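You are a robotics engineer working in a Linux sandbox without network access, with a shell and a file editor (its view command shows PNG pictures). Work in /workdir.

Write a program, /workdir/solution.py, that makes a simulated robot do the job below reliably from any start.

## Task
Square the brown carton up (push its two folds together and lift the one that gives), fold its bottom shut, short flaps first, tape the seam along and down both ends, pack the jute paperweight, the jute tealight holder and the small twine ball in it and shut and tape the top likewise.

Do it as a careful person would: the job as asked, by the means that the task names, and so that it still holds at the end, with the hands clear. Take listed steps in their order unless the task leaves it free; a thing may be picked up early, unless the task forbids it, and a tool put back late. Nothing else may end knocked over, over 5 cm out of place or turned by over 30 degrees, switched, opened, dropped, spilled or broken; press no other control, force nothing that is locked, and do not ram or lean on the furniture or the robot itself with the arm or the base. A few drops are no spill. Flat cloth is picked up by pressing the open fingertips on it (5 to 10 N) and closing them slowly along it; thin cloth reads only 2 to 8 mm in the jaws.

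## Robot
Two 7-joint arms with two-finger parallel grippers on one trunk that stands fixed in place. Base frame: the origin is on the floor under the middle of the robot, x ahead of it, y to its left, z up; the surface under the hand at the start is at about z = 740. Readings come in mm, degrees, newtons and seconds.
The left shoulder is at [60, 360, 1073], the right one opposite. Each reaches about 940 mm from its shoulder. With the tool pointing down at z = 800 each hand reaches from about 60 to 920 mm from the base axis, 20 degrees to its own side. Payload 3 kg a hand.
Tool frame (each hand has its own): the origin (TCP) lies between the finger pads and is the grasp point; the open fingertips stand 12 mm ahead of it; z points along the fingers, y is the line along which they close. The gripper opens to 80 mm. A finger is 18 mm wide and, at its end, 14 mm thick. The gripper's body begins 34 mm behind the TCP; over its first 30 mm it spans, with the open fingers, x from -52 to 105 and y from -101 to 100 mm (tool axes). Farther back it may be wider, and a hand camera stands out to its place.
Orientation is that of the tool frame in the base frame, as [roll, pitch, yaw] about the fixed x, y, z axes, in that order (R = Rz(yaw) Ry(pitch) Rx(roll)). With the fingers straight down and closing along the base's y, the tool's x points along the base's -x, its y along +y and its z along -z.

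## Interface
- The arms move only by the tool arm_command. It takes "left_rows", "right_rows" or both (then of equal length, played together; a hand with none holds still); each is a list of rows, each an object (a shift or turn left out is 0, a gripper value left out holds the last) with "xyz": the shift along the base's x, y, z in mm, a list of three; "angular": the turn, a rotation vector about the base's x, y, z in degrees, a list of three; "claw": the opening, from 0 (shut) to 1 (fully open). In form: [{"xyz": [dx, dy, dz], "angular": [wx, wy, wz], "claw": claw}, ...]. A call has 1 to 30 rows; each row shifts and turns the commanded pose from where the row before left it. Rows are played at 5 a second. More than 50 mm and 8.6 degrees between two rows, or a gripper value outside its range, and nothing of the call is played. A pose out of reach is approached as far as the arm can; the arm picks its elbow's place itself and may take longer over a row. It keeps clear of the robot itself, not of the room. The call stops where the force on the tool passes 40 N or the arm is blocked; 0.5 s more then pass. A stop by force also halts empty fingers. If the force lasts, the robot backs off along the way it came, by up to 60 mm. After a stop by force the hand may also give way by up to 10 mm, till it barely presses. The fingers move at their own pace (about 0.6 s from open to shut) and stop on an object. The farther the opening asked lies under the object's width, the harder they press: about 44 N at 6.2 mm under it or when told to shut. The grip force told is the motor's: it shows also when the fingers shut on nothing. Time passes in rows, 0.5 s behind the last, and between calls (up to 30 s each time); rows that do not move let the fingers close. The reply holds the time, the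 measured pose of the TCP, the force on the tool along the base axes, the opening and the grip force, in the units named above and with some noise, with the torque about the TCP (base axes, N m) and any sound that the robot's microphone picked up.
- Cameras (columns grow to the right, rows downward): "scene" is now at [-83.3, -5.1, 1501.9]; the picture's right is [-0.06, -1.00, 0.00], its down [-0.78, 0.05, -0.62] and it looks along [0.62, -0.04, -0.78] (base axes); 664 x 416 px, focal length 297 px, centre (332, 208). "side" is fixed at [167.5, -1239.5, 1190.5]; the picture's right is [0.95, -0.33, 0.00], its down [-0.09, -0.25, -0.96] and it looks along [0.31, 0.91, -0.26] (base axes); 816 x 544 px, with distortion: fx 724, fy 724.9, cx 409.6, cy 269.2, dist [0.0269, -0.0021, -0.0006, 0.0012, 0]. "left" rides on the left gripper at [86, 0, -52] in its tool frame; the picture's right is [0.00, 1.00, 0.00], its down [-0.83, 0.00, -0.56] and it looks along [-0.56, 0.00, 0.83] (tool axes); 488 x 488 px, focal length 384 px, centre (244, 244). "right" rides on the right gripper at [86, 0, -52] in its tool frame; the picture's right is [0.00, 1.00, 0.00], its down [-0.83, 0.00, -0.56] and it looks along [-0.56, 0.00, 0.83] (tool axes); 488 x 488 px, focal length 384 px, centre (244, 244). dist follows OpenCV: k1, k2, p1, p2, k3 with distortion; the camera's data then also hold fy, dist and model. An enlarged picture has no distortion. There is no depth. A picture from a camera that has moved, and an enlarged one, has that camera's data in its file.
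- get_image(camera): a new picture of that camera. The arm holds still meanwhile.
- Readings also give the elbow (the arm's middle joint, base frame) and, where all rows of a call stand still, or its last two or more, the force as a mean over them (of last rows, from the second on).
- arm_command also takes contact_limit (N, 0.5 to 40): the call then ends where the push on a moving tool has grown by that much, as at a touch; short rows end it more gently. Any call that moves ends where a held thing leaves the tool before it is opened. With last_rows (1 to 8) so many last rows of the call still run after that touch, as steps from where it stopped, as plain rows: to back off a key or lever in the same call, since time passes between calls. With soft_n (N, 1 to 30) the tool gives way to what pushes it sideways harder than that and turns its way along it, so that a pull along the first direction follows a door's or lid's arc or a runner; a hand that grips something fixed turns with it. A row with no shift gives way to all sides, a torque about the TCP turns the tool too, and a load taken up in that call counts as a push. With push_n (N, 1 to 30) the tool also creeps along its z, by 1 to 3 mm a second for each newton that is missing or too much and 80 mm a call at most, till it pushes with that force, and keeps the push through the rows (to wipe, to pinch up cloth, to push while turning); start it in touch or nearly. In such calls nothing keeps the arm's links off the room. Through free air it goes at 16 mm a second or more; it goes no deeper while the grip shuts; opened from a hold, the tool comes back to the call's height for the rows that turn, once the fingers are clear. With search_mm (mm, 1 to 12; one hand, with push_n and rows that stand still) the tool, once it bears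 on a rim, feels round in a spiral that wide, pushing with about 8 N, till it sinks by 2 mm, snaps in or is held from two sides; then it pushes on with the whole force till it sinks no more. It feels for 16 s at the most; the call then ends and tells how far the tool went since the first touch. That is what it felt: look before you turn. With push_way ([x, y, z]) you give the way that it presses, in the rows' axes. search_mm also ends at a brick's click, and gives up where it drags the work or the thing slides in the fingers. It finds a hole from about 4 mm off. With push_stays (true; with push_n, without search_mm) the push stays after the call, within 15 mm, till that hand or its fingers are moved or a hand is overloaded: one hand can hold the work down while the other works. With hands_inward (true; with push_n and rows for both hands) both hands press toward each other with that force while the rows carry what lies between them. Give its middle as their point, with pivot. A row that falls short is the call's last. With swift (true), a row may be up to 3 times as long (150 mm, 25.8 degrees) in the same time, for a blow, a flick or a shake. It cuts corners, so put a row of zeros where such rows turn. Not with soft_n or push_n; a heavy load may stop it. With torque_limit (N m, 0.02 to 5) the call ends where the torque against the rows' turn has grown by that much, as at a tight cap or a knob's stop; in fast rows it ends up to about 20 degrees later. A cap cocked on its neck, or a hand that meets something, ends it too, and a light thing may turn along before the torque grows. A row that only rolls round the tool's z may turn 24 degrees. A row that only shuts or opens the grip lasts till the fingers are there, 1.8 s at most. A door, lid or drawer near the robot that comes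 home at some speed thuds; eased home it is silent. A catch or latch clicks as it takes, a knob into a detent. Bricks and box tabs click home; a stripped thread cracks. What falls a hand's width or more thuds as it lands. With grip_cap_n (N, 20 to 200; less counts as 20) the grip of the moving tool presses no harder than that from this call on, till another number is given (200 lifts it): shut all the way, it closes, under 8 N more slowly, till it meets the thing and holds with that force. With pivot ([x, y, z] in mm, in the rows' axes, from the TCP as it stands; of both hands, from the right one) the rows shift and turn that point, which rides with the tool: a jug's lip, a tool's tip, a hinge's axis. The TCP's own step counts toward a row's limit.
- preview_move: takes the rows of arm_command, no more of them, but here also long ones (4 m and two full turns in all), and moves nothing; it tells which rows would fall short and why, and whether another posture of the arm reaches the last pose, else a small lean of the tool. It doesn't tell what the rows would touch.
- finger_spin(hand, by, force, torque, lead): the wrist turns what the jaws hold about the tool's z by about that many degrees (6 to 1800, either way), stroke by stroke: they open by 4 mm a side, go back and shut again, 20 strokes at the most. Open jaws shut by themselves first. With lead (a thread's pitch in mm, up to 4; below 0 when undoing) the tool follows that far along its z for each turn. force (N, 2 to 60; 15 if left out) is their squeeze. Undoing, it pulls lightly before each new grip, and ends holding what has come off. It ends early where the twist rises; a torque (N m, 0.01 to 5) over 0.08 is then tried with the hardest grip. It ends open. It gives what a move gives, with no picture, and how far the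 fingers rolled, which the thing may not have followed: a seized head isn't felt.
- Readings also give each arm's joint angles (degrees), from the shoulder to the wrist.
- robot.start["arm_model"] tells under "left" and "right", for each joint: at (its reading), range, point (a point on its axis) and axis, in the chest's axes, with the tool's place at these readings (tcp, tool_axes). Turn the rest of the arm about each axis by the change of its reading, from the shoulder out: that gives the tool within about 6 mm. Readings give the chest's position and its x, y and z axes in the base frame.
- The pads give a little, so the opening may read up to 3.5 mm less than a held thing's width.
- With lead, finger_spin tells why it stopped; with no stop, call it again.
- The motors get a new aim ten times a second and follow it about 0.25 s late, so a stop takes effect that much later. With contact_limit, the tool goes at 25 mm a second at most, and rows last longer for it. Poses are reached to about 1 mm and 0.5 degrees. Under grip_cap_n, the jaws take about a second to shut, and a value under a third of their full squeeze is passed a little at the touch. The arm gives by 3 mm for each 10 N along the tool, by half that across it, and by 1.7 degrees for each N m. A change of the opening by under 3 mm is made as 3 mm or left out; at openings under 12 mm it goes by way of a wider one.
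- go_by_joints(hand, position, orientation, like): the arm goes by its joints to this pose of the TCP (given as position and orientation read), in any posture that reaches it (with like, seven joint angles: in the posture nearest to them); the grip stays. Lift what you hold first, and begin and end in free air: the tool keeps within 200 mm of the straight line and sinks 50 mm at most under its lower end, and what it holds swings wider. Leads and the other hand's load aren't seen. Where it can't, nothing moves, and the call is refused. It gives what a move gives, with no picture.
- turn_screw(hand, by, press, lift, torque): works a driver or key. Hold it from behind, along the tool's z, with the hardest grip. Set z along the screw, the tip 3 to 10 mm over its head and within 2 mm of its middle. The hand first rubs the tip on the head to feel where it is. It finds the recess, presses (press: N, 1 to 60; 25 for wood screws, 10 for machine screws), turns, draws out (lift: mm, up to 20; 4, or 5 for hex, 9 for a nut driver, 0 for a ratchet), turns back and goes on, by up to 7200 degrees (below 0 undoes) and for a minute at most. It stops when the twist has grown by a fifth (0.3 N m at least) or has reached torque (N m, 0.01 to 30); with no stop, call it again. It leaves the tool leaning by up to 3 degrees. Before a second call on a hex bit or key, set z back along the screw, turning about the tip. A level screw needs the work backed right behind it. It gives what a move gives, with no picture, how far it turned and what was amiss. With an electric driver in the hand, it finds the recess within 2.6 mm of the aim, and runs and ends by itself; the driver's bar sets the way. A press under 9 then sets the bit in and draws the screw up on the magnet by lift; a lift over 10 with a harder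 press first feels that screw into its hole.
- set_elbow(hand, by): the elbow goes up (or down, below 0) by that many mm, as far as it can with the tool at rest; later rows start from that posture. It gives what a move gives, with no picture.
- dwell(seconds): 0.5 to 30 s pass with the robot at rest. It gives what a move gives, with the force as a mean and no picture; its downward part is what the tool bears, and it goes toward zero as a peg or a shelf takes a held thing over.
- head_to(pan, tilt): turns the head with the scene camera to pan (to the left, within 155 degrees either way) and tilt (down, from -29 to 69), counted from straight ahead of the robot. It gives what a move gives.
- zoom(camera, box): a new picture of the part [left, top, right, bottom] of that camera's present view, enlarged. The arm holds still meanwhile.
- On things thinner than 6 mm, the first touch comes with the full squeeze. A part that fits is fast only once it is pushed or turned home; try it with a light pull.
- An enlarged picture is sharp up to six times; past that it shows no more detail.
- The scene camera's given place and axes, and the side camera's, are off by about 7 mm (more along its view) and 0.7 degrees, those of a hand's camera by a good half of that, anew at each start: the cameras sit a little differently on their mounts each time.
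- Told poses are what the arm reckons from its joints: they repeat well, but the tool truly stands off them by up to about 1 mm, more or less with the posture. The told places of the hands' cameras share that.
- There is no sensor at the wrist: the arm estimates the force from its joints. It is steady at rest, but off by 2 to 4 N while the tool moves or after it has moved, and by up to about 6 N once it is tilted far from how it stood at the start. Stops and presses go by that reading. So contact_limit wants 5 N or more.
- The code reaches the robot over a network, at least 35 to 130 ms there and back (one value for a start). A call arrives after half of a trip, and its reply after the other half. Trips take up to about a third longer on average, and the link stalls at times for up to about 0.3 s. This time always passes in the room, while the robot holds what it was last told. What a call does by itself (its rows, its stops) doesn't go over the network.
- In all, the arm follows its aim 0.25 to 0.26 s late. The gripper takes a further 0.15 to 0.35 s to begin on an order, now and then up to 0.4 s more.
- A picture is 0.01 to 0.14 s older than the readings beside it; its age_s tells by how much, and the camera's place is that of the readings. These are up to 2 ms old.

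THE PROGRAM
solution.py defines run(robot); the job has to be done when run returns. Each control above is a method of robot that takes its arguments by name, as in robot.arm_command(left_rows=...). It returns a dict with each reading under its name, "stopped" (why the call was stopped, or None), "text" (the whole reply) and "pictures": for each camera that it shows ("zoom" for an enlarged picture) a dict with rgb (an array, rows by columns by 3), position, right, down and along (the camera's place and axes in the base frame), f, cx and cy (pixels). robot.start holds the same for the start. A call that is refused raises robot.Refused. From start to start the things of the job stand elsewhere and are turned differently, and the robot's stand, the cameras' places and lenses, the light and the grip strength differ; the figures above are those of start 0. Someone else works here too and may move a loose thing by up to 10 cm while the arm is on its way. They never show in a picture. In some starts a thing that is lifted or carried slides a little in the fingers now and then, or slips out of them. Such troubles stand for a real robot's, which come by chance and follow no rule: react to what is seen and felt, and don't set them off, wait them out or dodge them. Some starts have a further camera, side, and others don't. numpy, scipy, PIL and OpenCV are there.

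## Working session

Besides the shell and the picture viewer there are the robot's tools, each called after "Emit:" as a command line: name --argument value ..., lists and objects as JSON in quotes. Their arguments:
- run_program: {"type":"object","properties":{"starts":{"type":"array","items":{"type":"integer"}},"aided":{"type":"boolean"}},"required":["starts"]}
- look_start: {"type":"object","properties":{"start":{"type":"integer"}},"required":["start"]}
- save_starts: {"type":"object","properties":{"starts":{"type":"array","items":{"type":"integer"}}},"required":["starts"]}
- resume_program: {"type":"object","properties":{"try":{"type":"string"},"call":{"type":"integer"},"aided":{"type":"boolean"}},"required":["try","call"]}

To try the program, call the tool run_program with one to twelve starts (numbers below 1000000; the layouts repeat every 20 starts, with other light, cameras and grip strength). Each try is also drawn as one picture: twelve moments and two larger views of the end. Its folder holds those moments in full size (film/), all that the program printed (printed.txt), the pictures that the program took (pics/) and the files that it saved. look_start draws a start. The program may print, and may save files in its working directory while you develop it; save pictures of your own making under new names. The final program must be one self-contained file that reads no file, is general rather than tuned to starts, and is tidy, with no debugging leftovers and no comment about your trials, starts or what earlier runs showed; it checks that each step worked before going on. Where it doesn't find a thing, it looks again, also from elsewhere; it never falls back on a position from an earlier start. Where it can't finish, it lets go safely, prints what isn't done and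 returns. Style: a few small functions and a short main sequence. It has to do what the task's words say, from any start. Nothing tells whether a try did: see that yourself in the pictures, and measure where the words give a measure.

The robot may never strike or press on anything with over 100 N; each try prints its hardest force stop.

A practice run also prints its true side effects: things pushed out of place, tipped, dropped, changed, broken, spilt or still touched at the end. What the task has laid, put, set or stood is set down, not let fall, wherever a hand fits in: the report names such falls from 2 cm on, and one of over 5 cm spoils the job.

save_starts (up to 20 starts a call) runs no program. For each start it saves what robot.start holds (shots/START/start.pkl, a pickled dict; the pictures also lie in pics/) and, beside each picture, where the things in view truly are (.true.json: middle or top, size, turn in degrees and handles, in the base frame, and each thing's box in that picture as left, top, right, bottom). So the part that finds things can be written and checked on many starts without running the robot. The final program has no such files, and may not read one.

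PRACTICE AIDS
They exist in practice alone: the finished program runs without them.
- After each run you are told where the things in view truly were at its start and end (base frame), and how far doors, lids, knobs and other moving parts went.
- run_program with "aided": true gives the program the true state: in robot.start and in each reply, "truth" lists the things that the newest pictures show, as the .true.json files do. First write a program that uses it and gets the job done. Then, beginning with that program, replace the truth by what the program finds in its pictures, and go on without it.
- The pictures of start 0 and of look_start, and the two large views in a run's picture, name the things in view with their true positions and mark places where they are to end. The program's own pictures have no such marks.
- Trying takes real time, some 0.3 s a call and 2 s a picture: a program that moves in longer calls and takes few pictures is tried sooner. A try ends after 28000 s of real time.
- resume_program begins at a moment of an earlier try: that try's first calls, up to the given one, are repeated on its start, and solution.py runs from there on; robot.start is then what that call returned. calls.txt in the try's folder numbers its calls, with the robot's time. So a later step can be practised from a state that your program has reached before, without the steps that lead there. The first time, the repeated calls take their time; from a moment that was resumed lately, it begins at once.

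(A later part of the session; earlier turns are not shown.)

```bash
cd /workdir && cat final/b_eyes.py
```

```text
# ---------------------------------------------------------------- finding things

HAND_CAMERA = rigid((86, 0, -52), np.column_stack([Y, lean(-X, -Z, 34), lean(Z, -X, 34)]))
# The table that carton and hands need: half widths (second row) by the distance ahead of or behind the middle.
FLAT_ROOM = [85, 95, 145, 160], [252, 227, 227, -300]
WORK_ROOM = [35, 45, 95, 150, 160], [240, 152, 130, 45, -300]


def state_of(pose, angle=0):
    return vec(*pose[:3, 3], yaw_of(pose), angle)


def top_of(shape, state):
    corners = shape.corners(state[None])[0]
    return vec(*(corners.min(axis=0) + corners.max(axis=0))[:2] / 2, corners[:, 2].max())


class Eyes:
    """Finds things with the cameras, and keeps where they were last seen or put."""

    def __init__(self, arms):
        self.arms, self.offsets = arms, {camera: (0, 0, 0) for camera in HANDS + ("scene",)}
        self.carton = self.gun_home = self.board = self.flat_place = self.work = None
        self.angle, self.flaps, self.touched, self.things = 2, None, False, {}

    def view(self, camera):
        return View(self.arms.call("get_image", camera=camera)["pictures"][camera], self.offsets[camera])

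    def look(self, hand, target, distance, tilt=12, bearing=0):
        """A hand's picture of a point, from the robot's side of it or `bearing` degrees left of that.

        What is too far off for this `tilt` is seen more from the side.
        """
        self.arms.park(*set(HANDS) - {hand})
        back = lean(-X, Y, bearing)
        for slant in range(tilt, tilt + 25, 3):
            up, down = lean(Z, back, slant), lean(-back, Z, slant)
            camera = rigid(target + distance * up, np.column_stack([np.cross(up, down), down, -up]))
            pose = camera @ np.linalg.inv(HAND_CAMERA)
            if np.linalg.norm(carried(pose, WRIST) - SHOULDER[hand]) < REACH:
                break
        if slant > tilt: log("   slant", hand, tilt, slant)
        self.arms.go(hand, pose, jaws=80, exact=False)
        self.arms.settle(hand)
        return self.view(hand)

    def search(self, shape, guess, turn, bend=0):
        """Look for a thing all round a guess with the head's camera."""
        for pan in (0, 25, -25):
            self.arms.call("head_to", pan=pan, tilt=52)
            state, score = self.view("scene").fit(shape, guess, (280, 280, 0, turn, bend))
            if score > shape.good_fit:
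                return state
        raise Trouble(f"the {shape.name} was not found")

    def find(self, hand, shape, pose, angle=0, turn=25, bend=0, **viewpoint):
        """The pose and the angle of a thing, from a hand's picture that has it in the middle."""
        guess = state_of(pose, angle)
        for _ in range(4):
            view = self.look(hand, top_of(shape, guess), **viewpoint)
            state, score = view.fit(shape, guess, (110, 110, 5, turn, bend))
            state[2] = guess[2]
            if score < shape.good_fit:
                self.arms.park(hand)
                state = self.search(shape, guess, turn, bend)
            elif np.linalg.norm(state[:2] - guess[:2]) < 35:
                return place(*state[:4]), state[4]
            guess = state
        raise Trouble(f"the {shape.name} could not be made out")

    def calibrate(self, hand, shape, pose, angle=0):
        """Learn how a hand's camera sits on its mount from three views of a thing of known height."""
        guess, self.offsets[hand] = state_of(pose, angle), (0, 0, 0)
        views = [self.look(hand, top_of(shape, guess), 400, bearing=bearing) for bearing in (-45, 0, 45)]
        seen = np.concatenate([view.fit(shape, guess, (45, 45, 18, 8, 0))[0][:3] - guess[2] * Z for view in views])
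        effects = np.vstack([np.column_stack([-view.axes.T, X, Y]) for view in views])
        answer, _, _, strengths = np.linalg.lstsq(effects, seen, rcond=None)
        log("   strengths", strengths * 10)
        require(strengths.min() > 0.3, f"the {hand} camera's views were too much alike")
        require(abs(effects @ answer - seen).max() < 4, f"the {hand} camera's views did not agree")
        self.offsets[hand] = answer[:3]
        self.arms.park(hand)
        return place(*answer[3:], *guess[2:4])

    def survey(self):
        """Find the carton, the gun and the board, and choose the places to work at."""
        self.arms.park(*HANDS)
        self.carton, self.gun_home, board = (place(*self.search(shape, guess, turn)[:4]) for shape, guess, turn in (
            (FLAT, (560, -120, TABLE, -90, 2), 45), (GUN, (520, -570, GUN_HEIGHT, 0, 0), 45),
            (BOARD, (580, 230, TABLE, 0, 0), 90)))
        self.board = self.calibrate(LEFT, BOARD, board)
        self.board = self.find(LEFT, BOARD, self.board, distance=400)[0]
        self.arms.park(LEFT)
        self.carton = self.calibrate(RIGHT, FLAT, self.carton, 2)
        self.things = dict.fromkeys((PAPERWEIGHT, HOLDER, BALL), self.board @ shift(z=9))
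        self.gun_home = self.gun()[0]
        middle = (self.carton @ shift(85))[:3, 3]
        edge = self.table_edge(middle)
        x = max(385, edge + np.interp(edge, [420, 500], [80, 62]))
        y = np.interp(x, [400, 500, 505], [-170, -230, -150])
        self.work = place(x, self.free_spot(x, y, WORK_ROOM)[0], TABLE, -90)
        nearest = max(edge + 45, 375)
        choices = np.arange(nearest, max(nearest + 1, min(middle[0] - 25, 460)), 5)
        x = max(choices, key=lambda x: min(self.free_spot(x, 0, FLAT_ROOM)[1], 10) + x / 10)
        self.flat_place = place(x, self.free_spot(x, middle[1], FLAT_ROOM)[0], TABLE, -90) @ shift(-85)

    def table_edge(self, middle):
        """The x of the table's near edge, where the wood begins on both sides of the flat carton."""
        view = self.look(RIGHT, middle - 100 * X, 480)
        grid = middle + np.array([[(x, y, 0) for y in np.r_[-300:-210:3, 212:300:3]] for x in range(-350, -40, 2)])
        ahead, behind = view.project(grid + 4 * X), view.project(grid - 4 * X)
        wood, lit = view.tinted(WOOD, 1.5), view.tinted(LIT_WOOD, 1.5)
        steps = np.minimum(view.sample(lit, ahead) - view.sample(lit, behind),
                           view.sample(wood, ahead) - view.sample(wood, view.project(middle[None, None] + 30 * Y)))
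        steps = np.nan_to_num(np.tanh(steps)).mean(axis=1)
        require(steps.max() > 0.2, "the table's edge was not found")
        return grid[steps.argmax(), 0, 0]

    def free_spot(self, x, y, room):
        """The y nearest to the one given that leaves the room between gun and board, and the play there."""
        corners = BOARD.fixed[[0, 1, 3, 2]]
        board = carried(self.board, np.vstack(np.linspace(corners, np.roll(corners, 1, axis=0), 60)))
        gun = carried(self.gun_home, [*drum(53, 0, 0, 76.7, 27), *np.linspace((-116, 11, 0), (194, -13, 0), 30)])
        right = max(gun[:, 1] + np.interp(abs(gun[:, 0] - x) - 20, *room))
        left = min(board[:, 1] - np.interp(abs(board[:, 0] - x), *room))
        middle = (left + right) / 2
        return np.clip(y, min(right, middle), max(left, middle)), left - right

    def flat(self):
        self.carton = self.find(RIGHT, FLAT, self.carton, 2, distance=420)[0]
        return self.carton

    def lying(self):
        self.carton, self.angle = self.find(LEFT, LYING, shift(z=TABLE - self.carton[2, 3]) @ self.carton, self.angle,
                                            bend=45, distance=380, tilt=30, bearing=60)
        return self.carton

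    def open_box(self, hand=LEFT, bend=0):
        self.carton, self.angle = self.find(hand, open_tube(self.carton[2, 3]), self.carton, self.angle,
                                            bend=bend, distance=320)
        return self.carton

    def shut_box(self):
        self.carton, self.flaps = self.find(LEFT, folded_box(self.carton[2, 3]), place(*self.carton[:3, 3], -120),
                                            self.flaps, turn=70, bend=30, distance=340)
        return self.carton

    def tape_on(self, box, spots):
        """Whether these spots of the carton's right half, and their twins on the left, differ from the card beside."""
        contrasts = []
        for hand in HANDS:
            view = self.look(hand, carried(box, 60 * SIDE[hand] * X), 300, 42, -80 * SIDE[hand])
            logs, points = view.tinted(lambda logs: logs, 2), np.array([spots]) * (SIDE[hand], 1, 1)
            near, left, right, far = (view.sample(logs, view.project(carried(box, points + v * Y)))[0]
                                      for v in (-42, -8, 8, 42))
            contrasts += list(np.linalg.norm(left + right - near - far, axis=1) / 2)
        self.arms.park(RIGHT)
        log("   tape", (100 * np.array(contrasts)).astype(int))
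        return not np.any(np.array(contrasts) < 0.22)

    def gun(self):
        """The gun's pose, and the shape that it shows: GUN as it is needed, else OVERTURNED or ON_EDGE."""
        for leftwards in (0, 220, 440):
            guess = state_of(shift(y=leftwards) @ self.gun_home)
            for distance in (540, 460, 400):
                view = self.look(RIGHT, top_of(GUN, guess), distance)
                fits = [(*view.fit(shape, guess, (distance / 2, distance / 2, 0, 180, 0)), shape)
                        for shape in (GUN, OVERTURNED, ON_EDGE)]
                guess, score, shape = max(fits, key=lambda fit: fit[1])
                if score > 0.8:
                    break
            if score > shape.good_fit:
                return self.find(RIGHT, shape, place(*guess[:4]), distance=330)[0], shape
        raise Trouble("the tape gun was not found")

    def thing(self, shape):
        """Where a thing to be packed is, facing away from the left shoulder as far as its shape lets it."""
        spot = self.things[shape][:3, 3]
        bearing = np.degrees(np.arctan2(*(spot - SHOULDER[LEFT])[1::-1]))
        pose = self.find(LEFT, shape, place(*spot, bearing), turn=90 * (shape is PAPERWEIGHT), distance=280, tilt=20)[0]
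        pose[2, 3] = TABLE + 9 * np.all(abs((np.linalg.inv(self.board) @ pose)[:2, 3]) < (80, 155))
        self.things[shape] = pose
        return pose
```

```bash
cd /workdir && sed -n 1,270p final/c_steps.py
```

```text
# ---------------------------------------------------------------- squaring the carton up

def fold_finger(side, u, height, slant, deeper=0):
    """Fingers whose inner sides touch a fold of the flat carton, leaning outwards by `slant`."""
    along, inward = lean(-Z, -side * X, slant), lean(-side * X, Z, slant)
    return tool(vec(u, 0, height) + (deeper - TIP) * along - 9 * inward, along, -X)


def on_folds(flat, angle, tilt, corner, left_slant, right_slant, overlap):
    """Both hands on the folds of a tube opened by `angle`, tilted on its lower right `corner`."""
    left = vec(corner, 0, 3) - LONG * lean(X, Z, -tilt)
    right = vec(corner, 0, 3) + SHORT * lean(X, Z, angle - tilt)
    return {LEFT: flat @ fold_finger(-1, left[0], left[2] + 3, left_slant, 3),
            RIGHT: flat @ fold_finger(1, right[0], right[2] + 1, right_slant, overlap)}


OPENING = [(20, 0, 128, 3, 5, 7), (30, 2, 138, 8, 8, 7), (45, 7, 158, 15, 11, 7), (60, 15, 180, 20, 15, 7),
           (75, 20, 190, 22, 15, 7), (90, 25, 200, 25, 15, 7), (105, 30, 200, 30, 15, 7), (122, 35, 200, 39, 15, 7)]
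EASING = [(112, 26, 200, 35, 13, 14), (105, 20, 200, 32, 10, 18), (98, 14, 200, 30, 6, 20), (91, 8, 200, 27, 3, 20),
          (84, 3, 200, 24, 0, 20), (78, 1.5, 200, 20, 0, 20), (68, 1.5, 200, 20, 0, 20)]
STANDING_JOINTS = [40, 10, 40, 124, -80, 75, -60]


def slide_clear(arms, eyes):
    """Slide the flat carton under the fingertips till both its folds can be reached."""
    def pressing(side, height):
        return tool(vec(10 + 100 * side, 0, height + TIP), -Z, side * X)

    for _ in range(4):
        flat, goal = eyes.flat(), eyes.flat_place
        move, turn = step_between(flat @ shift(85), goal @ shift(85))
        if abs(move[0]) < 15 and abs(move[1]) < 12 and abs(turn[2]) < 3:
            return flat
        arms.move(both(flat, pressing, 260), jaws=60)
        arms.move(both(flat, pressing, 60))
        arms.move(both(flat, pressing, 20), contact_limit=12)
        arms.settle()
        for hand in HANDS:
            arms.press(hand, -Z, 3)
        path = [blend(flat, goal, share) @ np.linalg.inv(flat) for share in np.linspace(0, 1, 7)[1:]]
        arms.move(*({hand: moved @ arms.aim[hand] for hand in HANDS} for moved in path), step=8, turn=2)
        arms.rise(60, *HANDS)
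        arms.park(LEFT)
        arms.rise(240, RIGHT)
        eyes.carton = goal
    raise Trouble("the flat carton did not slide clear")


def crack_open(arms, flat):
    """Push the folds of the flat carton together and lift the right one, which gives."""
    def at_folds(height):
        return {LEFT: flat @ fold_finger(-1, -128, height + 1, -5), RIGHT: flat @ fold_finger(1, 297, height + 2, 0)}

    def squeeze(force, lift, rows):
        arms.move({LEFT: arms.aim[LEFT], RIGHT: shift(z=lift) @ arms.aim[RIGHT]},
                  step=lift / rows + 0.001, hands_inward=True, push_n=force)

    arms.move(at_folds(240), jaws=64)
    arms.move(at_folds(70))
    arms.settle()
    require(not arms.move(at_folds(0), contact_limit=10), "something was in the way at the folds")
    for force in (12, 18, 22, 26, 30, 30):
        squeeze(force, 3, 6)
    squeeze(20, 30, 10)


def follow_folds(arms, flat, stages, **pace):
    """Lead the folds through stages; a jolt that stops the arms once is gone through."""
    for stage in stages:
        try:
            arms.move(on_folds(flat, *stage), **pace)
        except Trouble:
            arms.move(on_folds(flat, *stage), **pace)


def square_up(arms, eyes):
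    """Open the carton into a tube, bend its creases past square and turn its bottom to the left hand."""
    def beside(hands, gap, height):
        return {hand: rigid(SIDE[hand] * gap * flat[:3, 0] + height * Z) @ hands[hand] for hand in HANDS}

    if eyes.touched:
        eyes.lying()
    stages = [stage for stage in OPENING if stage[0] > eyes.angle]
    if eyes.angle < 12:
        flat = slide_clear(arms, eyes)
        eyes.touched = True
        crack_open(arms, flat)
    else:
        flat = eyes.carton @ shift(120 - stages[0][2])
        hands = on_folds(eyes.carton, eyes.angle, 1.5, 120, 20, 0, 12)
        arms.move(beside(hands, 14, 250), beside(hands, 14, 2), jaws=64)
    turned = place(flat[0, 3], eyes.flat_place[1, 3] - 200, TABLE, -105) @ shift(-200)
    eyes.carton, eyes.angle = flat @ shift(60), 45
    follow_folds(arms, flat, stages, step=4, turn=2)
    arms.move(*(on_folds(blend(flat, turned, share), *OPENING[-1]) for share in (0.33, 0.67, 1)), step=6, turn=2)
    arms.wait(8)
    follow_folds(arms, turned, EASING, step=8, turn=4)
    arms.go(LEFT, beside(arms.aim, 20, 50)[LEFT])
    arms.park(LEFT)
    arms.go(RIGHT, on_folds(turned, 88, 0, 140, 0, 0, 24)[RIGHT], step=8)
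    arms.go(RIGHT, beside(arms.aim, 30, 40)[RIGHT])
    eyes.carton, eyes.angle = turned @ shift(25), 75
    eyes.lying()
    require(eyes.angle > 55, "the carton did not open")


def stand_up(arms, eyes):
    """Take the lying tube by its left bottom flap and tip it on end, at the work place."""
    lying, wall, edge = eyes.lying(), lean(X, Z, eyes.angle), shift(y=136)
    pinch = tool(vec(-121.5, -125, 2) + 95 * wall, lean(Y, -wall, 20), wall)
    clear, goal = lying @ pinch @ shift(z=-50), eyes.work @ shift(-85 * wall[0], -85 * wall[2], 0)
    arms.grip(40, LEFT)
    arms.swing(LEFT, shift(z=200) @ clear, STANDING_JOINTS)
    arms.go(LEFT, clear)
    require(not arms.go(LEFT, lying @ pinch, contact_limit=8), "the hand met the carton")
    arms.grip(0, LEFT)
    require(arms.width(LEFT) > 0.5, "the left bottom flap was missed")
    arms.go(LEFT, *(shift(z=18 * share) @ blend(lying @ edge, goal, share) @ spin(X, -90 * share)
                    @ np.linalg.inv(edge) @ pinch for share in np.linspace(0, 1, 19)[1:]), step=25)
    arms.settle(LEFT)
    arms.press(LEFT, -Z, 2)
    arms.grip(32, LEFT)
    arms.rise(50, LEFT)
    arms.park(LEFT)
    eyes.carton = shift(z=RIM_BOTTOM - TABLE) @ eyes.work
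    eyes.open_box(RIGHT, bend=30)


def flap_pinch(side, angle, height):
    """Fingers from above on a short flap of the standing tube."""
    return tool(vec(121.5 * side, 0, height), -Z, -lean(X, Y, angle))


def set_square(arms, eyes):
    """Take both short flaps and set the standing tube down square at the work place."""
    tube = eyes.open_box(RIGHT, bend=30)
    goal = shift(z=RIM_BOTTOM - TABLE) @ eyes.work
    arms.move(both(tube, flap_pinch, eyes.angle, 160), jaws=40)
    arms.move(both(tube, flap_pinch, eyes.angle, 62), step=20)
    arms.grip(0, *HANDS)
    require(min(map(arms.width, HANDS)) > 0.5, "a short flap was missed")
    arms.move(both(tube, flap_pinch, eyes.angle, 67), both(goal, flap_pinch, 90, 67),
              both(goal, flap_pinch, 90, 62), step=15, turn=4)
    arms.grip(32, *HANDS)
    arms.move(both(goal, flap_pinch, 90, 160))
    eyes.carton, eyes.angle = goal, 90
    eyes.open_box(bend=30)
    require(abs(eyes.angle - 90) < 9, "the carton is not square")
    eyes.angle = 90


# ---------------------------------------------------------------- folding the flaps

def short_finger(side, u, height):
    """An open hand, straight down, with its inner fingertip `u` from the middle."""
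    return tool(vec(side * (u + 47), 22, height + TIP), -Z, -Y)


def long_pinch(side, angle, back=0):
    """The left hand on the near long flap's corner or the right on the far one's, folded by `angle`."""
    flap = lean(Z, -side * Y, angle)
    along = lean(-flap, -side * X, 62)
    return tool(vec(108 * side, 87 * side, 0) + 66 * flap - back * along, along, side * flap - X)


def fingertips(point, along, camera):
    """A leaning hand whose lowest fingertip edge is at `point`."""
    return tool(point + 9 * np.hypot(*along[:2]) * Z - TIP * along, along, camera)


def fold_short_flaps(arms, box):
    """Bend both short flaps well past flat at once, so that they stay nearly shut."""
    def fingers(*path):
        return (both(box, short_finger, u, height) for u, height in path)

    arms.move(*fingers((150, 146)), jaws=80)
    arms.move(*fingers((145, 58)))
    arms.move(*fingers((128, 58), (110, 56), (90, 50), (76, 40), (68, 21), (66, -4), (68, -19), (74, -33)), step=8)
    arms.wait(10)
    arms.move(*fingers((66, -4), (66, 41)), step=15)
    arms.move(*fingers((120, 166)))


def fold_long_flaps(arms, box, start):
    """Fold the long flaps in from the angle `start`; the near one leads, so as to keep the short ones down."""
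    def holding(height, v=-26):
        return box @ fingertips(vec(0, v, height), lean(-Z, -Y, 30), -Y)

    def pinch(hand):
        arms.go(hand, box @ long_pinch(SIDE[hand], start), step=20)
        arms.grip(0, hand)
        require(arms.width(hand) > 0.5, "a long flap was missed")

    def fold(hand, first, last):
        arms.go(hand, *(box @ long_pinch(SIDE[hand], angle) for angle in np.linspace(first, last, 15)[1:]))

    arms.go(LEFT, box @ long_pinch(-1, start, 70), jaws=32 + start)
    arms.go(RIGHT, holding(130), jaws=80)
    arms.go(RIGHT, holding(30), holding(-6), step=20)
    pinch(LEFT)
    fold(LEFT, start, 38)
    arms.go(RIGHT, holding(30, -12), holding(140, 0), box @ short_finger(1, 150, 190))
    arms.go(RIGHT, box @ long_pinch(1, start, 70), jaws=32 + start)
    pinch(RIGHT)
    fold(LEFT, 38, 60)
    fold(RIGHT, start, 60)
    arms.move(*(both(box, long_pinch, angle) for angle in (65, 70, 75)))
    arms.wait(6)
    arms.move(*(both(box, long_pinch, angle) for angle in range(70, 44, -5)))
    arms.grip(16, *HANDS)
    arms.move(both(box, long_pinch, 45, 50), both(shift(z=80) @ box, long_pinch, 45, 130))
    arms.park(RIGHT)


def set_creases(arms, box):
    """Keep both long flaps pressed shut for a while, so that they spring back less."""
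    def straddling(height):
        return box @ fingertips(vec(-35, 0, height), lean(-Z, X, 20), -X)

    arms.go(LEFT, straddling(150), straddling(70), jaws=76)
    arms.go(LEFT, straddling(-3), step=8)
    arms.wait(10)
    arms.go(LEFT, straddling(130), step=20)


def shut(arms, eyes):
    """Fold the flaps in, short ones first; a second go takes the long ones as they stand."""
    if eyes.flaps is None:
        fold_short_flaps(arms, eyes.open_box())
        eyes.flaps = 0
    box = eyes.shut_box()
    if eyes.flaps < 35:
        start, eyes.flaps = eyes.flaps * (eyes.flaps > 12), 25
        fold_long_flaps(arms, box, start)
    eyes.flaps = 50
    set_creases(arms, box)
    eyes.shut_box()
    require(eyes.flaps > 38, "the long flaps stand up")


# ---------------------------------------------------------------- taping

GUN_GRIP = tool(2.5 * Z, lean(-Z, X, 19.5), -X)
ROLLER_IN_HAND = np.linalg.inv(GUN_GRIP) @ rigid(ROLLER)
STRIP = [(u, 0, 2) for u in range(10, 120, 20)] + [(END, 0, -depth) for depth in (12, 30, 50)]
CROSSWISE_JOINTS, ASKEW_JOINTS = [55, 5, 10, 130, -95, 35, -145], [30, 20, 10, 115, 90, 28, -20]


def roller(u, height, slope, v=0):
    """The hand that has the gun's roller at (u, v, height), its handle `slope` over the seam."""
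    x, y = lean(-X, -Z, slope), lean(-X, Z, 90 - slope)
    return rigid((u, v, height), np.column_stack([x, y, Y])) @ np.linalg.inv(ROLLER_IN_HAND)


def near_flap_finger(angle, gap):
    """The open left hand astride the near crease, its upper pad on the flap, which is folded by `angle`."""
    pad = vec(-30, -86, gap + 1.5) + 38 * lean(Z, Y, angle)
    return tool(pad, lean(-Z, lean(Y, X, 18), 48), lean(X, -Y, 18)) @ shift(0, 40, -TIP)


def grasp_gun(arms, grip, width=22, force=200):
    """Take the gun from above where it is `width` wide."""
    arms.go(RIGHT, shift(z=100) @ grip, jaws=width + 22)
    require(not arms.go(RIGHT, shift(z=4) @ grip, contact_limit=10), "the hand met the gun")
    arms.go(RIGHT, grip)
    arms.grip(0, RIGHT, force=force)
    arms.wait()
    require(abs(arms.width(RIGHT) / width - 1) < 0.12, "the gun was missed")
```

```bash
cd /workdir && sed -n 271,520p final/c_steps.py; cat final/d_job.py final/z_main.py final/z_aided.py final/shim.py final/b.sh final/mk.sh tools/res.sh tools/sum.sh
```

```text
def release_gun(arms):
    arms.grip(min(80, arms.width(RIGHT) + 22), RIGHT)
    arms.rise(100, RIGHT)
    arms.go(RIGHT, place(*arms.aim[RIGHT][:3, 3] + (60, 0, 50), 20) @ tool(0 * Z, -Z, -X))


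def drag_gun(arms, gun, home):
    """Drag the gun to its place and turn it, by a quarter at most, the way it lay there."""
    turn = np.clip(yaw_of(np.linalg.inv(gun) @ home), -90, 90)
    way = np.sign(np.cos(np.radians(yaw_of(gun) + turn / 2 - 20)))
    grip = tool(vec(-25, 0, 2.5), lean(-Z, -X, 20 * gun[0, 0]), -way * X)
    grasp_gun(arms, gun @ grip)
    arms.go(RIGHT, shift(z=4) @ gun @ grip, place(*home[:3, 3] + 4 * Z, yaw_of(gun) + turn) @ grip, step=15, turn=5)
    release_gun(arms)


def right_gun(arms, gun, home):
    """Lift the overturned gun by the end of its handle, so that it hangs, and lay it down on its other side."""
    def on_nose(frame, way, angle, tilt):
        return frame @ tool(vec(182, 0, 2.5) + 280 * lean(-X, Z, angle), lean(-Z, X, tilt), -way * X)

    goal = home @ place(50, 0, 0, -30)
    above = shift(z=50) @ on_nose(goal, -1, 75, 35)
    grasp_gun(arms, on_nose(gun, 1, 0, -15), force=20)
    arms.go(RIGHT, *(on_nose(gun, 1, angle, -15) for angle in range(10, 71, 10)), shift(z=50) @ on_nose(gun, 1, 75, 0),
            place(*above[:3, 3], 60) @ tool(0 * Z, -Z, -X), above)
    arms.go(RIGHT, *(on_nose(goal, -1, angle, angle / 2) for angle in range(70, -1, -10)), step=20)
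    release_gun(arms)


def topple_gun(arms, gun, home):
    """Take the gun, which stands on edge, by its roll, bring it to its place and tip it over there."""
    grip = tool(vec(62, 0, 62), -Z, -X)
    over_home = rigid(carried(home, vec(62, 0, 70)), (gun @ grip)[:3, :3])
    grasp_gun(arms, gun @ grip, width=55)
    arms.go(RIGHT, shift(z=8) @ gun @ grip, over_home, over_home @ spin(X, 40), step=15, turn=5)
    release_gun(arms)


def gun_at_home(arms, eyes):
    """The gun's pose, after bringing it back to its place if it has fallen or been moved."""
    for _ in range(6):
        gun, shape = eyes.gun()
        move, turn = map(np.linalg.norm, step_between(gun, eyes.gun_home))
        if shape is ON_EDGE:
            topple_gun(arms, gun, eyes.gun_home)
        elif move > 35 or turn > 20:
            drag_gun(arms, gun, eyes.gun_home)
        elif shape is OVERTURNED:
            right_gun(arms, gun, eyes.gun_home)
        else:
            return gun
    raise Trouble("the gun did not get back to its place")


def hold_shut(arms, box):
    """Shut the near long flap with the left hand and bear on it, so that the carton stays put."""
    arms.grip(80, LEFT)
    arms.swing(LEFT, box @ near_flap_finger(48, 170), ASKEW_JOINTS if box[0, 0] < -0.4 else CROSSWISE_JOINTS)
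    arms.go(LEFT, box @ near_flap_finger(48, 40))
    arms.settle(LEFT)
    arms.go(LEFT, *(box @ near_flap_finger(angle, 0) for angle in range(50, 91, 10)), step=10)
    arms.press(LEFT, -Z, 5.5)


def lay_tape(arms, box):
    """Roll up the left end, along the seam and down the right end, and cut the tape there."""
    def roll(*path, **options):
        arms.go(RIGHT, *(box @ roller(*stage) for stage in path), **options)

    def press(way, give):
        arms.settle(RIGHT)
        start = (np.linalg.inv(box) @ arms.aim[RIGHT] @ ROLLER_IN_HAND)[:3, 3]
        depth = arms.press(RIGHT, box[:3, :3] @ way, give, ROLLER_IN_HAND[:3, 3])
        return start + depth * way

    roll((230, 120, 60), (60, 85, 80, 10), (-160, 80, 84, 10), (-165, 20, 84), (-150, -46, 84))
    arms.settle(RIGHT)
    roll((-143, -46, 84))
    u = press(X, 7.5)[0]
    roll((u + 3.5, -4, 84), step=6)
    roll((-143, 10, 84), (-143, 75, 84, 10), (-104, 75, 84, 17), step=20)
    arms.settle(RIGHT)
    roll((-104, 45, 84, 9), (-104, 19, 84), step=8)
    height = 19 - arms.press(RIGHT, -Z, 3)
    roll((-90, height, 80), (118, height, 80), step=8)
    roll((124, 20, 80), *((144, 20, slope) for slope in range(80, 13, -11)), (144, -5, 14), step=20)
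    u = press(-X, 3)[0]
    roll((u, -46, 14), step=6)
    arms.heard = ""
    roll((u + 3, -46, 25), (u + 5, -46, 36), (u + 6, -46, 47))
    for depth in range(0, 20, 3):
        roll((u + 5 - depth, -46, 58))
        if "snap" in arms.heard:
            break
    roll((190, -46, 58), step=10)
    require("snap" in arms.heard, "the tape was not cut")


def put_gun_back(arms, box, grip):
    """Carry the gun over the carton's right end and lay it down at its place."""
    arms.settle(RIGHT)
    if arms.holds(RIGHT):
        arms.rise(max(0, box[2, 3] + 280 - arms.aim[RIGHT][2, 3]), RIGHT, exact=False)
        arms.go(RIGHT, box @ roller(260, 110, 64), exact=False)
        arms.go(RIGHT, shift(z=150) @ grip, shift(z=25) @ grip)
        arms.go(RIGHT, grip, contact_limit=12)
        arms.grip(44, RIGHT)
        arms.rise(100, RIGHT)
    arms.park(RIGHT)


def flank_finger(side, reach):
    """Open fingers along a long wall: the left hand's on the near one, the right's on the far one."""
    return fingertips(vec(0, side * (reach + 9), -35), lean(-Z, -side * Y, 10), side * Y)


def turn_to(arms, eyes, yaw):
    """Turn the carton on the table between both hands, unless it already points that way."""
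    box = eyes.shut_box()
    goal = shift(25 * (yaw < -90)) @ place(*eyes.work[:2, 3], box[2, 3], yaw)
    if abs(yaw_of(np.linalg.inv(goal) @ box)) < 20:
        return box
    arms.park(LEFT)
    above = shift(z=1080 - box[2, 3]) @ box
    arms.go(RIGHT, above @ tool(vec(250, 130, 0), -Z, X))
    arms.move(both(above, flank_finger, 130))
    arms.move(both(shift(z=70) @ box, flank_finger, 120), both(box, flank_finger, 110), jaws=80)
    arms.settle()
    arms.move(*(both(blend(box, goal, share), flank_finger, FLANK - 1.5) for share in np.linspace(0, 1, 13)),
              step=10, turn=4)
    arms.move(both(goal, flank_finger, 120), both(shift(z=70) @ goal, flank_finger, 130))
    arms.park(LEFT)
    arms.park(RIGHT)
    eyes.carton = goal
    return eyes.shut_box()


def tape(arms, eyes):
    """Tape the seam; a carton too far off for the gun to cross it is turned askew meanwhile."""
    box = turn_to(arms, eyes, np.interp(eyes.work[0, 3], [500, 505, 545, 585], [-90, -130, -147, -157]))
    grip = gun_at_home(arms, eyes) @ GUN_GRIP
    hold = box @ shift(np.clip(box[1, 3] + 240, -50, 0))        # keeps the left wrist off the right shoulder
    grasp_gun(arms, grip)
    hold_shut(arms, hold)
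    try:
        arms.go(RIGHT, shift(z=150) @ grip)
        lay_tape(arms, box)
    finally:
        for _ in range(2):
            with suppress(Trouble):
                put_gun_back(arms, box, eyes.gun_home @ GUN_GRIP)
        arms.go(LEFT, hold @ near_flap_finger(90, 20), hold @ shift(-20, -40) @ near_flap_finger(90, 170))
        arms.park(LEFT)
        eyes.flaps = 70
    require(not arms.holds(RIGHT), "the gun was not put down")
    require(eyes.tape_on(turn_to(arms, eyes, -90), STRIP), "the tape has a gap")


# ---------------------------------------------------------------- turning the carton over

def end_finger(side, reach, height, roll):
    """Fingertips on an end wall; the camera is down at a roll of 180 and up at 0."""
    slant = 13 * np.cos(np.radians(roll))
    along, camera = lean(-side * X, -Z, slant), lean(Z, -side * X, slant)
    tips = tool(9 * abs(along[2]) * side * X - TIP * along, along, camera)
    return shift(side * reach, 0, height) @ spin(X, roll) @ tips


def turn_over(arms, eyes):
    """Take the carton between the fingertips of both hands and roll it upright."""
    start, goal = shift(z=TABLE - RIM_BOTTOM) @ eyes.shut_box(), eyes.work

    def carrying(share):
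        height = np.interp(share, [0, 0.15, 0.75, 1], [105, 185, 185, 94])
        return both(blend(start, goal, min(1, 2 * share)), end_finger, 119, height, 180 * (1 - share))

    arms.move(both(start, short_finger, 210, 320), jaws=40)
    arms.move(both(start, end_finger, 175, 200, 180), both(start, end_finger, 135, 130, 180),
              both(start, end_finger, 135, 105, 180))
    arms.settle()
    arms.move(carrying(0), step=4)
    arms.move(*map(carrying, np.linspace(0, 1, 21)[1:]), step=20)
    arms.move(both(goal, end_finger, 119, 86, 0), both(goal, end_finger, 135, 86, 0), step=4)
    arms.move(both(goal, end_finger, 175, 220, 0), both(goal, short_finger, 210, 320))
    arms.park(*HANDS)
    eyes.carton, eyes.flaps = shift(z=RIM_TOP - TABLE) @ goal, None
    tail = [(END, 0, TABLE - RIM_TOP + height) for height in (14, 32)]
    require(eyes.tape_on(eyes.open_box(), tail), "the taped bottom is not down")


# ---------------------------------------------------------------- packing

FLOOR = 748.0 - RIM_TOP
THINGS = {PAPERWEIGHT: -1, HOLDER: 1, BALL: 0}      # the end of the carton that each goes to
GRIP_HEIGHT = 28


def inside(u, height, roll=0):
    """The left hand in the open carton, `height` over its floor; the lean keeps the wrist off the flaps."""
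    return shift(u, 21, FLOOR + height) @ spin(Y, -roll) @ tool(vec(0, 0, 0), lean(-Z, -Y, 5), -Y)


def pack(arms, eyes, thing):
    """Set a thing down in the carton, as near its end of it as the hand fits; to reach far the hand leans."""
    end, box, spot = THINGS[thing], eyes.open_box(), eyes.thing(thing)
    slant = np.interp(np.linalg.norm(spot[:2, 3] - SHOULDER[LEFT][:2]), [750, 870], [-5, 30])
    grip = spot @ tool(GRIP_HEIGHT * Z, lean(-Z, X, slant), -X)
    arms.go(LEFT, shift(z=130) @ grip, jaws=80)
    require(not arms.go(LEFT, grip, contact_limit=10), f"the hand met something beside the {thing.name}")
    arms.grip(0, LEFT, force=25)
    require(25 < arms.width(LEFT) < 70, f"the {thing.name} was missed")
    try:
        arms.go(LEFT, shift(z=210) @ grip, box @ inside(0, 240))
        arms.settle(LEFT)
        arms.go(LEFT, box @ inside(0, 60), box @ inside(20 * end, GRIP_HEIGHT + 11 + slant / 2), step=20)
        arms.press(LEFT, -Z, 2.5)
        require(arms.width(LEFT) > 25, f"the {thing.name} slipped out")
    except Trouble:
        hand = arms.pose(LEFT)
        eyes.things[thing] = place(*hand[:2, 3], TABLE + 5, 0)
        if np.any(abs((np.linalg.inv(box) @ hand)[:2, 3]) > (100, 65)):
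            raise
    arms.grip(62, LEFT)
    arms.go(LEFT, box @ inside(18 * end, 62), box @ inside(0, 70), box @ inside(0, 260))


def push_aside(arms, eyes, thing):
    """Push a packed thing on to its end of the carton with the back of a finger."""
    box, end = eyes.carton, THINGS[thing]
    entry, roll = (-30, -13) if end > 0 else (26, 7)
    arms.go(LEFT, box @ inside(0, 260), box @ inside(0, 70), jaws=0)
    arms.go(LEFT, box @ inside(entry, 60, roll), box @ inside(entry, 42, roll),
            box @ inside(-19 * end, 28), box @ inside(2 * end, 28, min(0, 10 * end)), step=6, turn=3)
    arms.grip(80, LEFT)
    require(arms.width(LEFT) > 70, f"the {thing.name} did not make room")
    arms.grip(60, LEFT)
    arms.go(LEFT, box @ inside(0, 70), box @ inside(0, 260))


# ---------------------------------------------------------------- the job

STEPS = [("find the things", lambda arms, eyes: eyes.survey()),
         ("square the carton up", square_up), ("stand it on end", stand_up), ("set it square", set_square),
         ("fold its bottom shut", shut), ("tape its bottom", tape), ("put the gun back", gun_at_home),
         ("turn the carton over", turn_over),
         ("pack the paperweight", partial(pack, thing=PAPERWEIGHT)),
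         ("push it aside", partial(push_aside, thing=PAPERWEIGHT)),
         ("pack the tealight holder", partial(pack, thing=HOLDER)),
         ("push it aside", partial(push_aside, thing=HOLDER)),
         ("pack the twine ball", partial(pack, thing=BALL)),
         ("fold the top shut", shut), ("tape the top", tape), ("put the gun back", gun_at_home)]


def let_go(arms):
    """Set down what a hand holds, open the hands, draw them back and park them."""
    for hand in (RIGHT, LEFT):
        with suppress(Trouble):
            arms.settle(hand)
            if arms.holds(hand) and arms.aim[hand][2, 3] > TABLE + 45:
                arms.rise(TABLE + 30 - arms.aim[hand][2, 3], hand, contact_limit=8)
        with suppress(Trouble):
            arms.grip(min(80, arms.width(hand) + 16), hand)
            arms.go(hand, arms.aim[hand] @ shift(z=-30))
        with suppress(Trouble):
            arms.park(hand)


def attempt(arms, eyes, step):
    for _ in range(3):
        try:
            step(arms, eyes)
            return True
        except Trouble as trouble:
            print(f"Trouble: {trouble}.")
            let_go(arms)
    return False


def run(robot):
    arms = Arms(robot)
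    eyes = Eyes(arms)
    for number, (_, step) in enumerate(STEPS):
        if not attempt(arms, eyes, step):
            print("Not done:", ", ".join(name for name, _ in STEPS[number:]))
            return
    print("The carton is packed, shut and taped.")


def run(robot):
    arms = Arms(robot); eyes = Eyes(arms)
    rest(arms, eyes)


# ---------------------------------------------------------------- practice only
import sys as _sys
np.set_printoptions(precision=1, suppress=True, linewidth=200)
def log(*a):
    with open('log.txt','a') as f: print(*a,file=f)
TRUTH={}; NEW={}; COUNT=[0]
def angles():
    o=' '.join(''.join(w[0] for w in n.split()[2:]).replace('f','F',1 if n.split()[2]=='front' else 0)+f'={t["now"]:.0f}' for n,t in sorted(NEW.items()) if 'now' in t and n.startswith('brown') and abs(t['now'])>=3 and abs(t['now']-90)>1.5 and 'back wall' not in n and 'left wall' not in n)
    c=NEW.get('brown carton')
    o+=''.join(' %s%s'%(n.split()[1][:3],np.array(NEW[n]['centre']).astype(int)) for n in (t.name for t in THINGS) if n in NEW and NEW[n]['centre'][1]<-40 and NEW[n]['centre'][2]<800)
    return o+(' C%s y%.0f t%.0f'%(np.array(c['centre']).astype(int),c['yaw'],c['tilt']) if c else '')
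_call=Arms.call
def call(self,control,**k):
    COUNT[0]+=1
    try: r=_call(self,control,**k)
    except Trouble as e: log(COUNT[0],'REFUSED',control,k.get('hand'),np.array(k.get('position',0)).round(),str(e)[19:90]); raise
    if r.get('truth'):
        NEW.clear(); NEW.update({t['name']:t for t in r['truth']}); TRUTH.update(NEW)
    f=_sys._getframe(1); st=[]
    while f and f.f_code.co_name!='run':
        if not f.f_code.co_name.startswith('<') and not isinstance(f.f_locals.get('self'),Arms): st.append(f'{f.f_code.co_name}:{f.f_lineno}')
        f=f.f_back
    hs=[h for h in HANDS if h+'_rows' in k or k.get('hand')==h] if control!='dwell' else HANDS
    o=' '.join(f'{h[0].upper()}{self.pose(h)[:3,3].round().astype(int)} F{self.force(h).round().astype(int)} w{self.width(h):.1f}' for h in hs)
    t=r.get('text',''); ex=(' HEARD '+t.split('heard:')[1].split('\n')[0][:30] if 'heard:' in t else '')+(' STOP '+r['stopped'][:90] if r.get('stopped') else '')
    log(' '.join(f'{COUNT[0]} {st[0] if st else ""} {control[:3]} {o} | {angles()}{ex}'.split()).replace('[ ','['))
    with open('joints.txt','a') as f: print(COUNT[0],self.readings['left_joint angles'],self.readings['right_joint angles'],file=f)
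    return r
Arms.call=call
_press=Arms.press
def press(self,*a,**k):
    d=_press(self,*a,**k); log('   pressed %.1f'%d,'g',self.readings[a[0]+'_gripper_force'],'T',(vec(*self.readings[a[0]+'_wrist_torque'])*100).astype(int)); return d
Arms.press=press


def true_state(shape,state):
    n=shape.name; c=NEW.get('brown carton'); rw=NEW.get('brown carton right wall') or NEW.get('brown carton left wall')
    if n=='flat carton' and 'brown carton back wall' in NEW:
        t=NEW['brown carton back wall']; V=-unit(vec(*t['axis'][:2],0)); return state_of(place(*t['centre'][:2],TABLE,np.degrees(np.arctan2(-V[0],V[1])))@shift(-170),2)
    if n=='opened carton' and c and rw: return vec(*c['centre'][:2],TABLE,c['yaw'],rw['now'])
    if n in('open carton','folded carton') and c and rw:
        return state_of(place(*c['centre'][:2],state[2],c['yaw'])@rigid(lean(X,Y,rw['now'])*87)@shift(y=0 if state[2]>900 else -174),rw['now'] if n[0]=='o' else state[4])
    if n=='tape gun' and 'red tape gun' in NEW:
        g=NEW['red tape gun']; return state_of(place(*g['centre'][:2],GUN_HEIGHT,g['yaw'])@shift(-41.5,-17))
    t=NEW.get({'board':'project board'}.get(n,n))
    if t: return vec(*t['centre'][:2],state[2],t['yaw'] if n in('board','jute paperweight') else state[3],0)
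_fit=View.fit
def fit(self,shape,guess,spread):
    st,sc=_fit(self,shape,guess,spread); t=true_state(shape,vec(*guess)); e=''
    if t is not None:
        e=st-t; e[3]=(e[3]+90)%180-90
    log('   fit',shape.name,'%.2f'%sc,st.round(),'err',e)
    with open('fits.txt','a') as f: print(COUNT[0],repr(shape.name),list(map(float,guess)),list(map(float,spread)),st.tolist(),None if t is None else t.tolist(),self.eye.tolist(),int(self.rgb.sum(dtype=float)),sep='|',file=f)
    return st,sc
View.fit=fit
def keep(eyes):
    eyes.new=1
    import pickle; pickle.dump({k:(v if k!='things' else {s.name:p for s,p in v.items()}) for k,v in vars(eyes).items() if k!='arms'},open('eyes_%d.pkl'%COUNT[0],'wb'))
def resumed(robot,path):
    import pickle; arms=Arms(robot); eyes=Eyes(arms); d=pickle.loads(path); vars(eyes).update(d)
    eyes.flaps=d.get('flaps') or None
    if 'new' not in d: eyes.gun_home=eyes.gun_home@shift(-182,33); eyes.new=1
    pass; eyes.things={s:d['things'][s.name] for s in THINGS}
    return arms,eyes
def rest(arms,eyes,begin=0,end=99):
    for i,(name,st) in list(enumerate(STEPS))[begin:end]:
        log('== step',i,'at call',COUNT[0]); keep(eyes)
        if not attempt(arms,eyes,st): log('GAVE UP',i); print('GAVE UP',i); return
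        if i==0: log('   offsets',eyes.offsets[LEFT],eyes.offsets[RIGHT],'work',eyes.work[:2,3],'flat',(eyes.flat_place@shift(85))[:2,3])
    log('== end at call',COUNT[0]); keep(eyes)
_let_go=let_go
def let_go(arms):
    log('TROUBLE',_sys.exc_info()[1]); _let_go(arms)
#!/bin/bash
# practice build: b.sh [main file]
cd /workdir/final; ./mk.sh a_core.py b_fit.py b_eyes.py c_steps.py d_job.py shim.py ${1:-z_aided.py}
#!/bin/bash
cd /workdir/final; cat "$@" > ../solution.py; python3 -m py_compile ../solution.py
#!/bin/bash
# res.sh RUN CALL [body file]: builds a main that resumes with eyes_CALL.pkl; body defaults to rest(arms,eyes,$STEP,$END)
cd /workdir; python3 - "$@" <<'P'
import sys,os
run,call,body=sys.argv[1:4]
b=open(f'runs/{run}/eyes_{call}.pkl','rb').read()
body=open(body).read() if os.path.exists(body) else '    '+body+'\n'
open('final/z_res.py','w').write(f'\n\ndef run(robot):\n    arms,eyes=resumed(robot,{b!r})\n'+body)
P
final/b.sh z_res.py
#!/bin/bash
# summary of runs: sum.sh 056
for d in $(ls -d /workdir/runs/$1* | sort -V); do echo "-- $(basename $d): $(grep -c '== step' $d/log.txt) steps, $(grep -c '== end' $d/log.txt) end; $(grep offsets $d/log.txt | sed 's/.*work/work/')"; 
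awk '/^== step/{s=$3} $1+0>0{c=$1} /TROUBLE|GAVE/{print "   s" s " c" c " " substr($0,1,110)} /thud/{print "   s" s " " substr($0,1,60) " thud"} /HEARD/&&(s==5||s==14){x=substr($0,index($0,"HEARD")+6); gsub(/rip/,"r",x); gsub(/snap/,"S",x); gsub(/[, ]/,"",x); p=p" "substr(x,1,6)} /pressed/&&(s==5||s==14){p=p" <"$2">"; g=$4} /   tape/{sub(/ *tape *\[/,""); sub(/\]/,""); m=999; for(i=1;i<=NF;i++) if($i+0<m) m=$i+0; t=t" min" m (m<35?"["$0"]":"")} END{print "   g" g p; if (t) print "   " t}' $d/log.txt; done
grep -H REFUSED /workdir/runs/$1*/log.txt | sed 's/.*runs.//; s/.log.txt//' | cut -c1-110
```

```bash
cd /workdir && ls runs | tail -14; grep -n "== step" runs/078_start61/log.txt | tr '\n' ' '; awk '/== step 11/,/== step 13/' runs/078_start61/log.txt | cut -c1-190
```

```text
076_start46
077_start46
078_start60
078_start61
078_start62
078_start63
078_start65
078_start66
078_start67
078_start68
078_start70
078_start72
078_start73
078_start79
2:== step 0 at call 1 71:== step 1 at call 52 144:== step 2 at call 119 177:== step 3 at call 148 195:== step 4 at call 163 241:== step 5 at call 205 335:== step 6 at call 287 346:== step 7 at call 293 385:== step 8 at call 328 407:== step 9 at call 346 413:== step 10 at call 351 441:== step 11 at call 374 447:== step 12 at call 379 469:== step 13 at call 396 515:== step 14 at call 438 611:== step 15 at call 522 == step 11 at call 374
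375 push_aside:1034 arm L[407 -174 818] F[-1 1 0] w0.0 | rw=88 pap[409 -91 764] tea[409 -192 766] C[474 -175 792] y-91 t90
376 push_aside:1035 arm L[407 -175 778] F[0 4 6] w0.0 | rw=88 pap[409 -92 764] tea[410 -219 768] C[474 -176 792] y-90 t90
377 push_aside:1037 arm L[408 -176 781] F[1 2 7] w78.9 | rw=88 pap[409 -96 764] tea[412 -257 767] C[473 -187 792] y-90 t90
378 push_aside:1039 arm L[408 -175 780] F[0 3 6] w59.7 | rw=88 pap[409 -96 764] tea[412 -251 773] C[473 -187 792] y-90 t90
379 push_aside:1040 arm L[407 -173 1008] F[0 1 -1] w59.8 | rw=88 pap[409 -96 764] tea[413 -255 767] C[473 -187 792] y-90 t90
== step 12 at call 379
380 look:390 arm L[380 -173 1160] F[0 1 -2] w79.7 | rw=88 pap[409 -96 764] tea[413 -255 767] C[473 -187 792] y-90 t90
381 look:391 dwe L[380 -173 1160] F[0 1 -2] w79.7 R[350 -600 1080] F[2 0 0] w80.1 | rw=88 pap[409 -96 764] tea[413 -255 767] C[473 -187 792] y-90 t90
382 view:374 get | rw=88 pap[409 -96 764] tea[413 -255 767] C[473 -187 792] y-90 t90
   fit open carton 0.61 [ 386. -190.  845.  -90.   90.] err [ 0.4  0.3  1.7 -0.4  2.2]
383 look:390 arm L[405 269 980] F[0 0 1] w79.7 | rw=88 pap[409 -96 764] tea[413 -255 767] C[473 -187 792] y-90 t90
384 look:391 dwe L[406 269 981] F[0 0 1] w79.7 R[350 -600 1080] F[1 2 0] w80.1 | rw=88 pap[409 -96 764] tea[413 -255 767] C[473 -187 792] y-90 t90
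385 view:374 get | rw=88 pap[409 -96 764] tea[413 -255 767] C[473 -187 792] y-90 t90
   fit small twine ball 0.50 [487. 357. 744. -14.   0.] err [ 2.7  3.5 -5.   0.   0. ]
386 look:390 arm L[462 358 980] F[0 1 0] w79.7 | rw=88 pap[409 -96 764] tea[413 -255 767] C[473 -187 792] y-90 t90
387 look:391 dwe L[462 358 980] F[0 1 0] w79.7 R[350 -600 1080] F[1 2 0] w80.1 | rw=88 pap[409 -96 764] tea[413 -255 767] C[473 -187 792] y-90 t90
388 view:374 get | rw=88 pap[409 -96 764] tea[413 -255 767] C[473 -187 792] y-90 t90
   fit small twine ball 0.51 [485. 355. 744. -14.   0.] err [ 0.9  1.1 -5.   0.   0. ]
389 pack:1011 arm L[485 355 907] F[0 1 1] w79.7 | rw=88 pap[409 -96 764] tea[413 -255 767] C[473 -187 792] y-90 t90
390 pack:1012 arm L[486 354 777] F[-1 0 0] w79.7 | rw=88 pap[409 -96 764] tea[413 -255 767] C[473 -187 792] y-90 t90
391 pack:1013 arm L[486 354 777] F[-1 0 0] w46.6 | rw=88 pap[409 -96 764] tea[413 -255 767] C[473 -187 792] y-90 t90
392 pack:1016 arm L[409 -189 988] F[-1 0 2] w45.2 | rw=88 pap[409 -96 764] tea[413 -255 767] C[473 -187 792] y-90 t90
393 pack:1017 dwe L[409 -189 988] F[-1 0 1] w45.2 R[350 -599 1080] F[1 2 -1] w80.1 | rw=88 pap[409 -96 764] tea[413 -255 767] C[473 -187 792] y-90 t90
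394 pack:1018 arm L[408 -193 798] F[-5 10 30] w45.1 | rw=88 pap[411 -98 764] tea[414 -256 767] twi[406 -193 791] C[474 -189 792] y-91 t90
   pressed 0.0 g 18.8 T [-89 -46 -14]
395 pack:1026 arm L[408 -194 798] F[0 0 3] w62.1 | rw=88 pap[410 -98 764] tea[413 -265 767] twi[406 -194 765] C[474 -189 792] y-91 t90
396 pack:1027 arm L[407 -191 1007] F[0 0 2] w62.1 | rw=88 pap[410 -98 764] tea[414 -265 767] twi[406 -194 765] C[474 -189 792] y-91 t90
== step 13 at call 396
```

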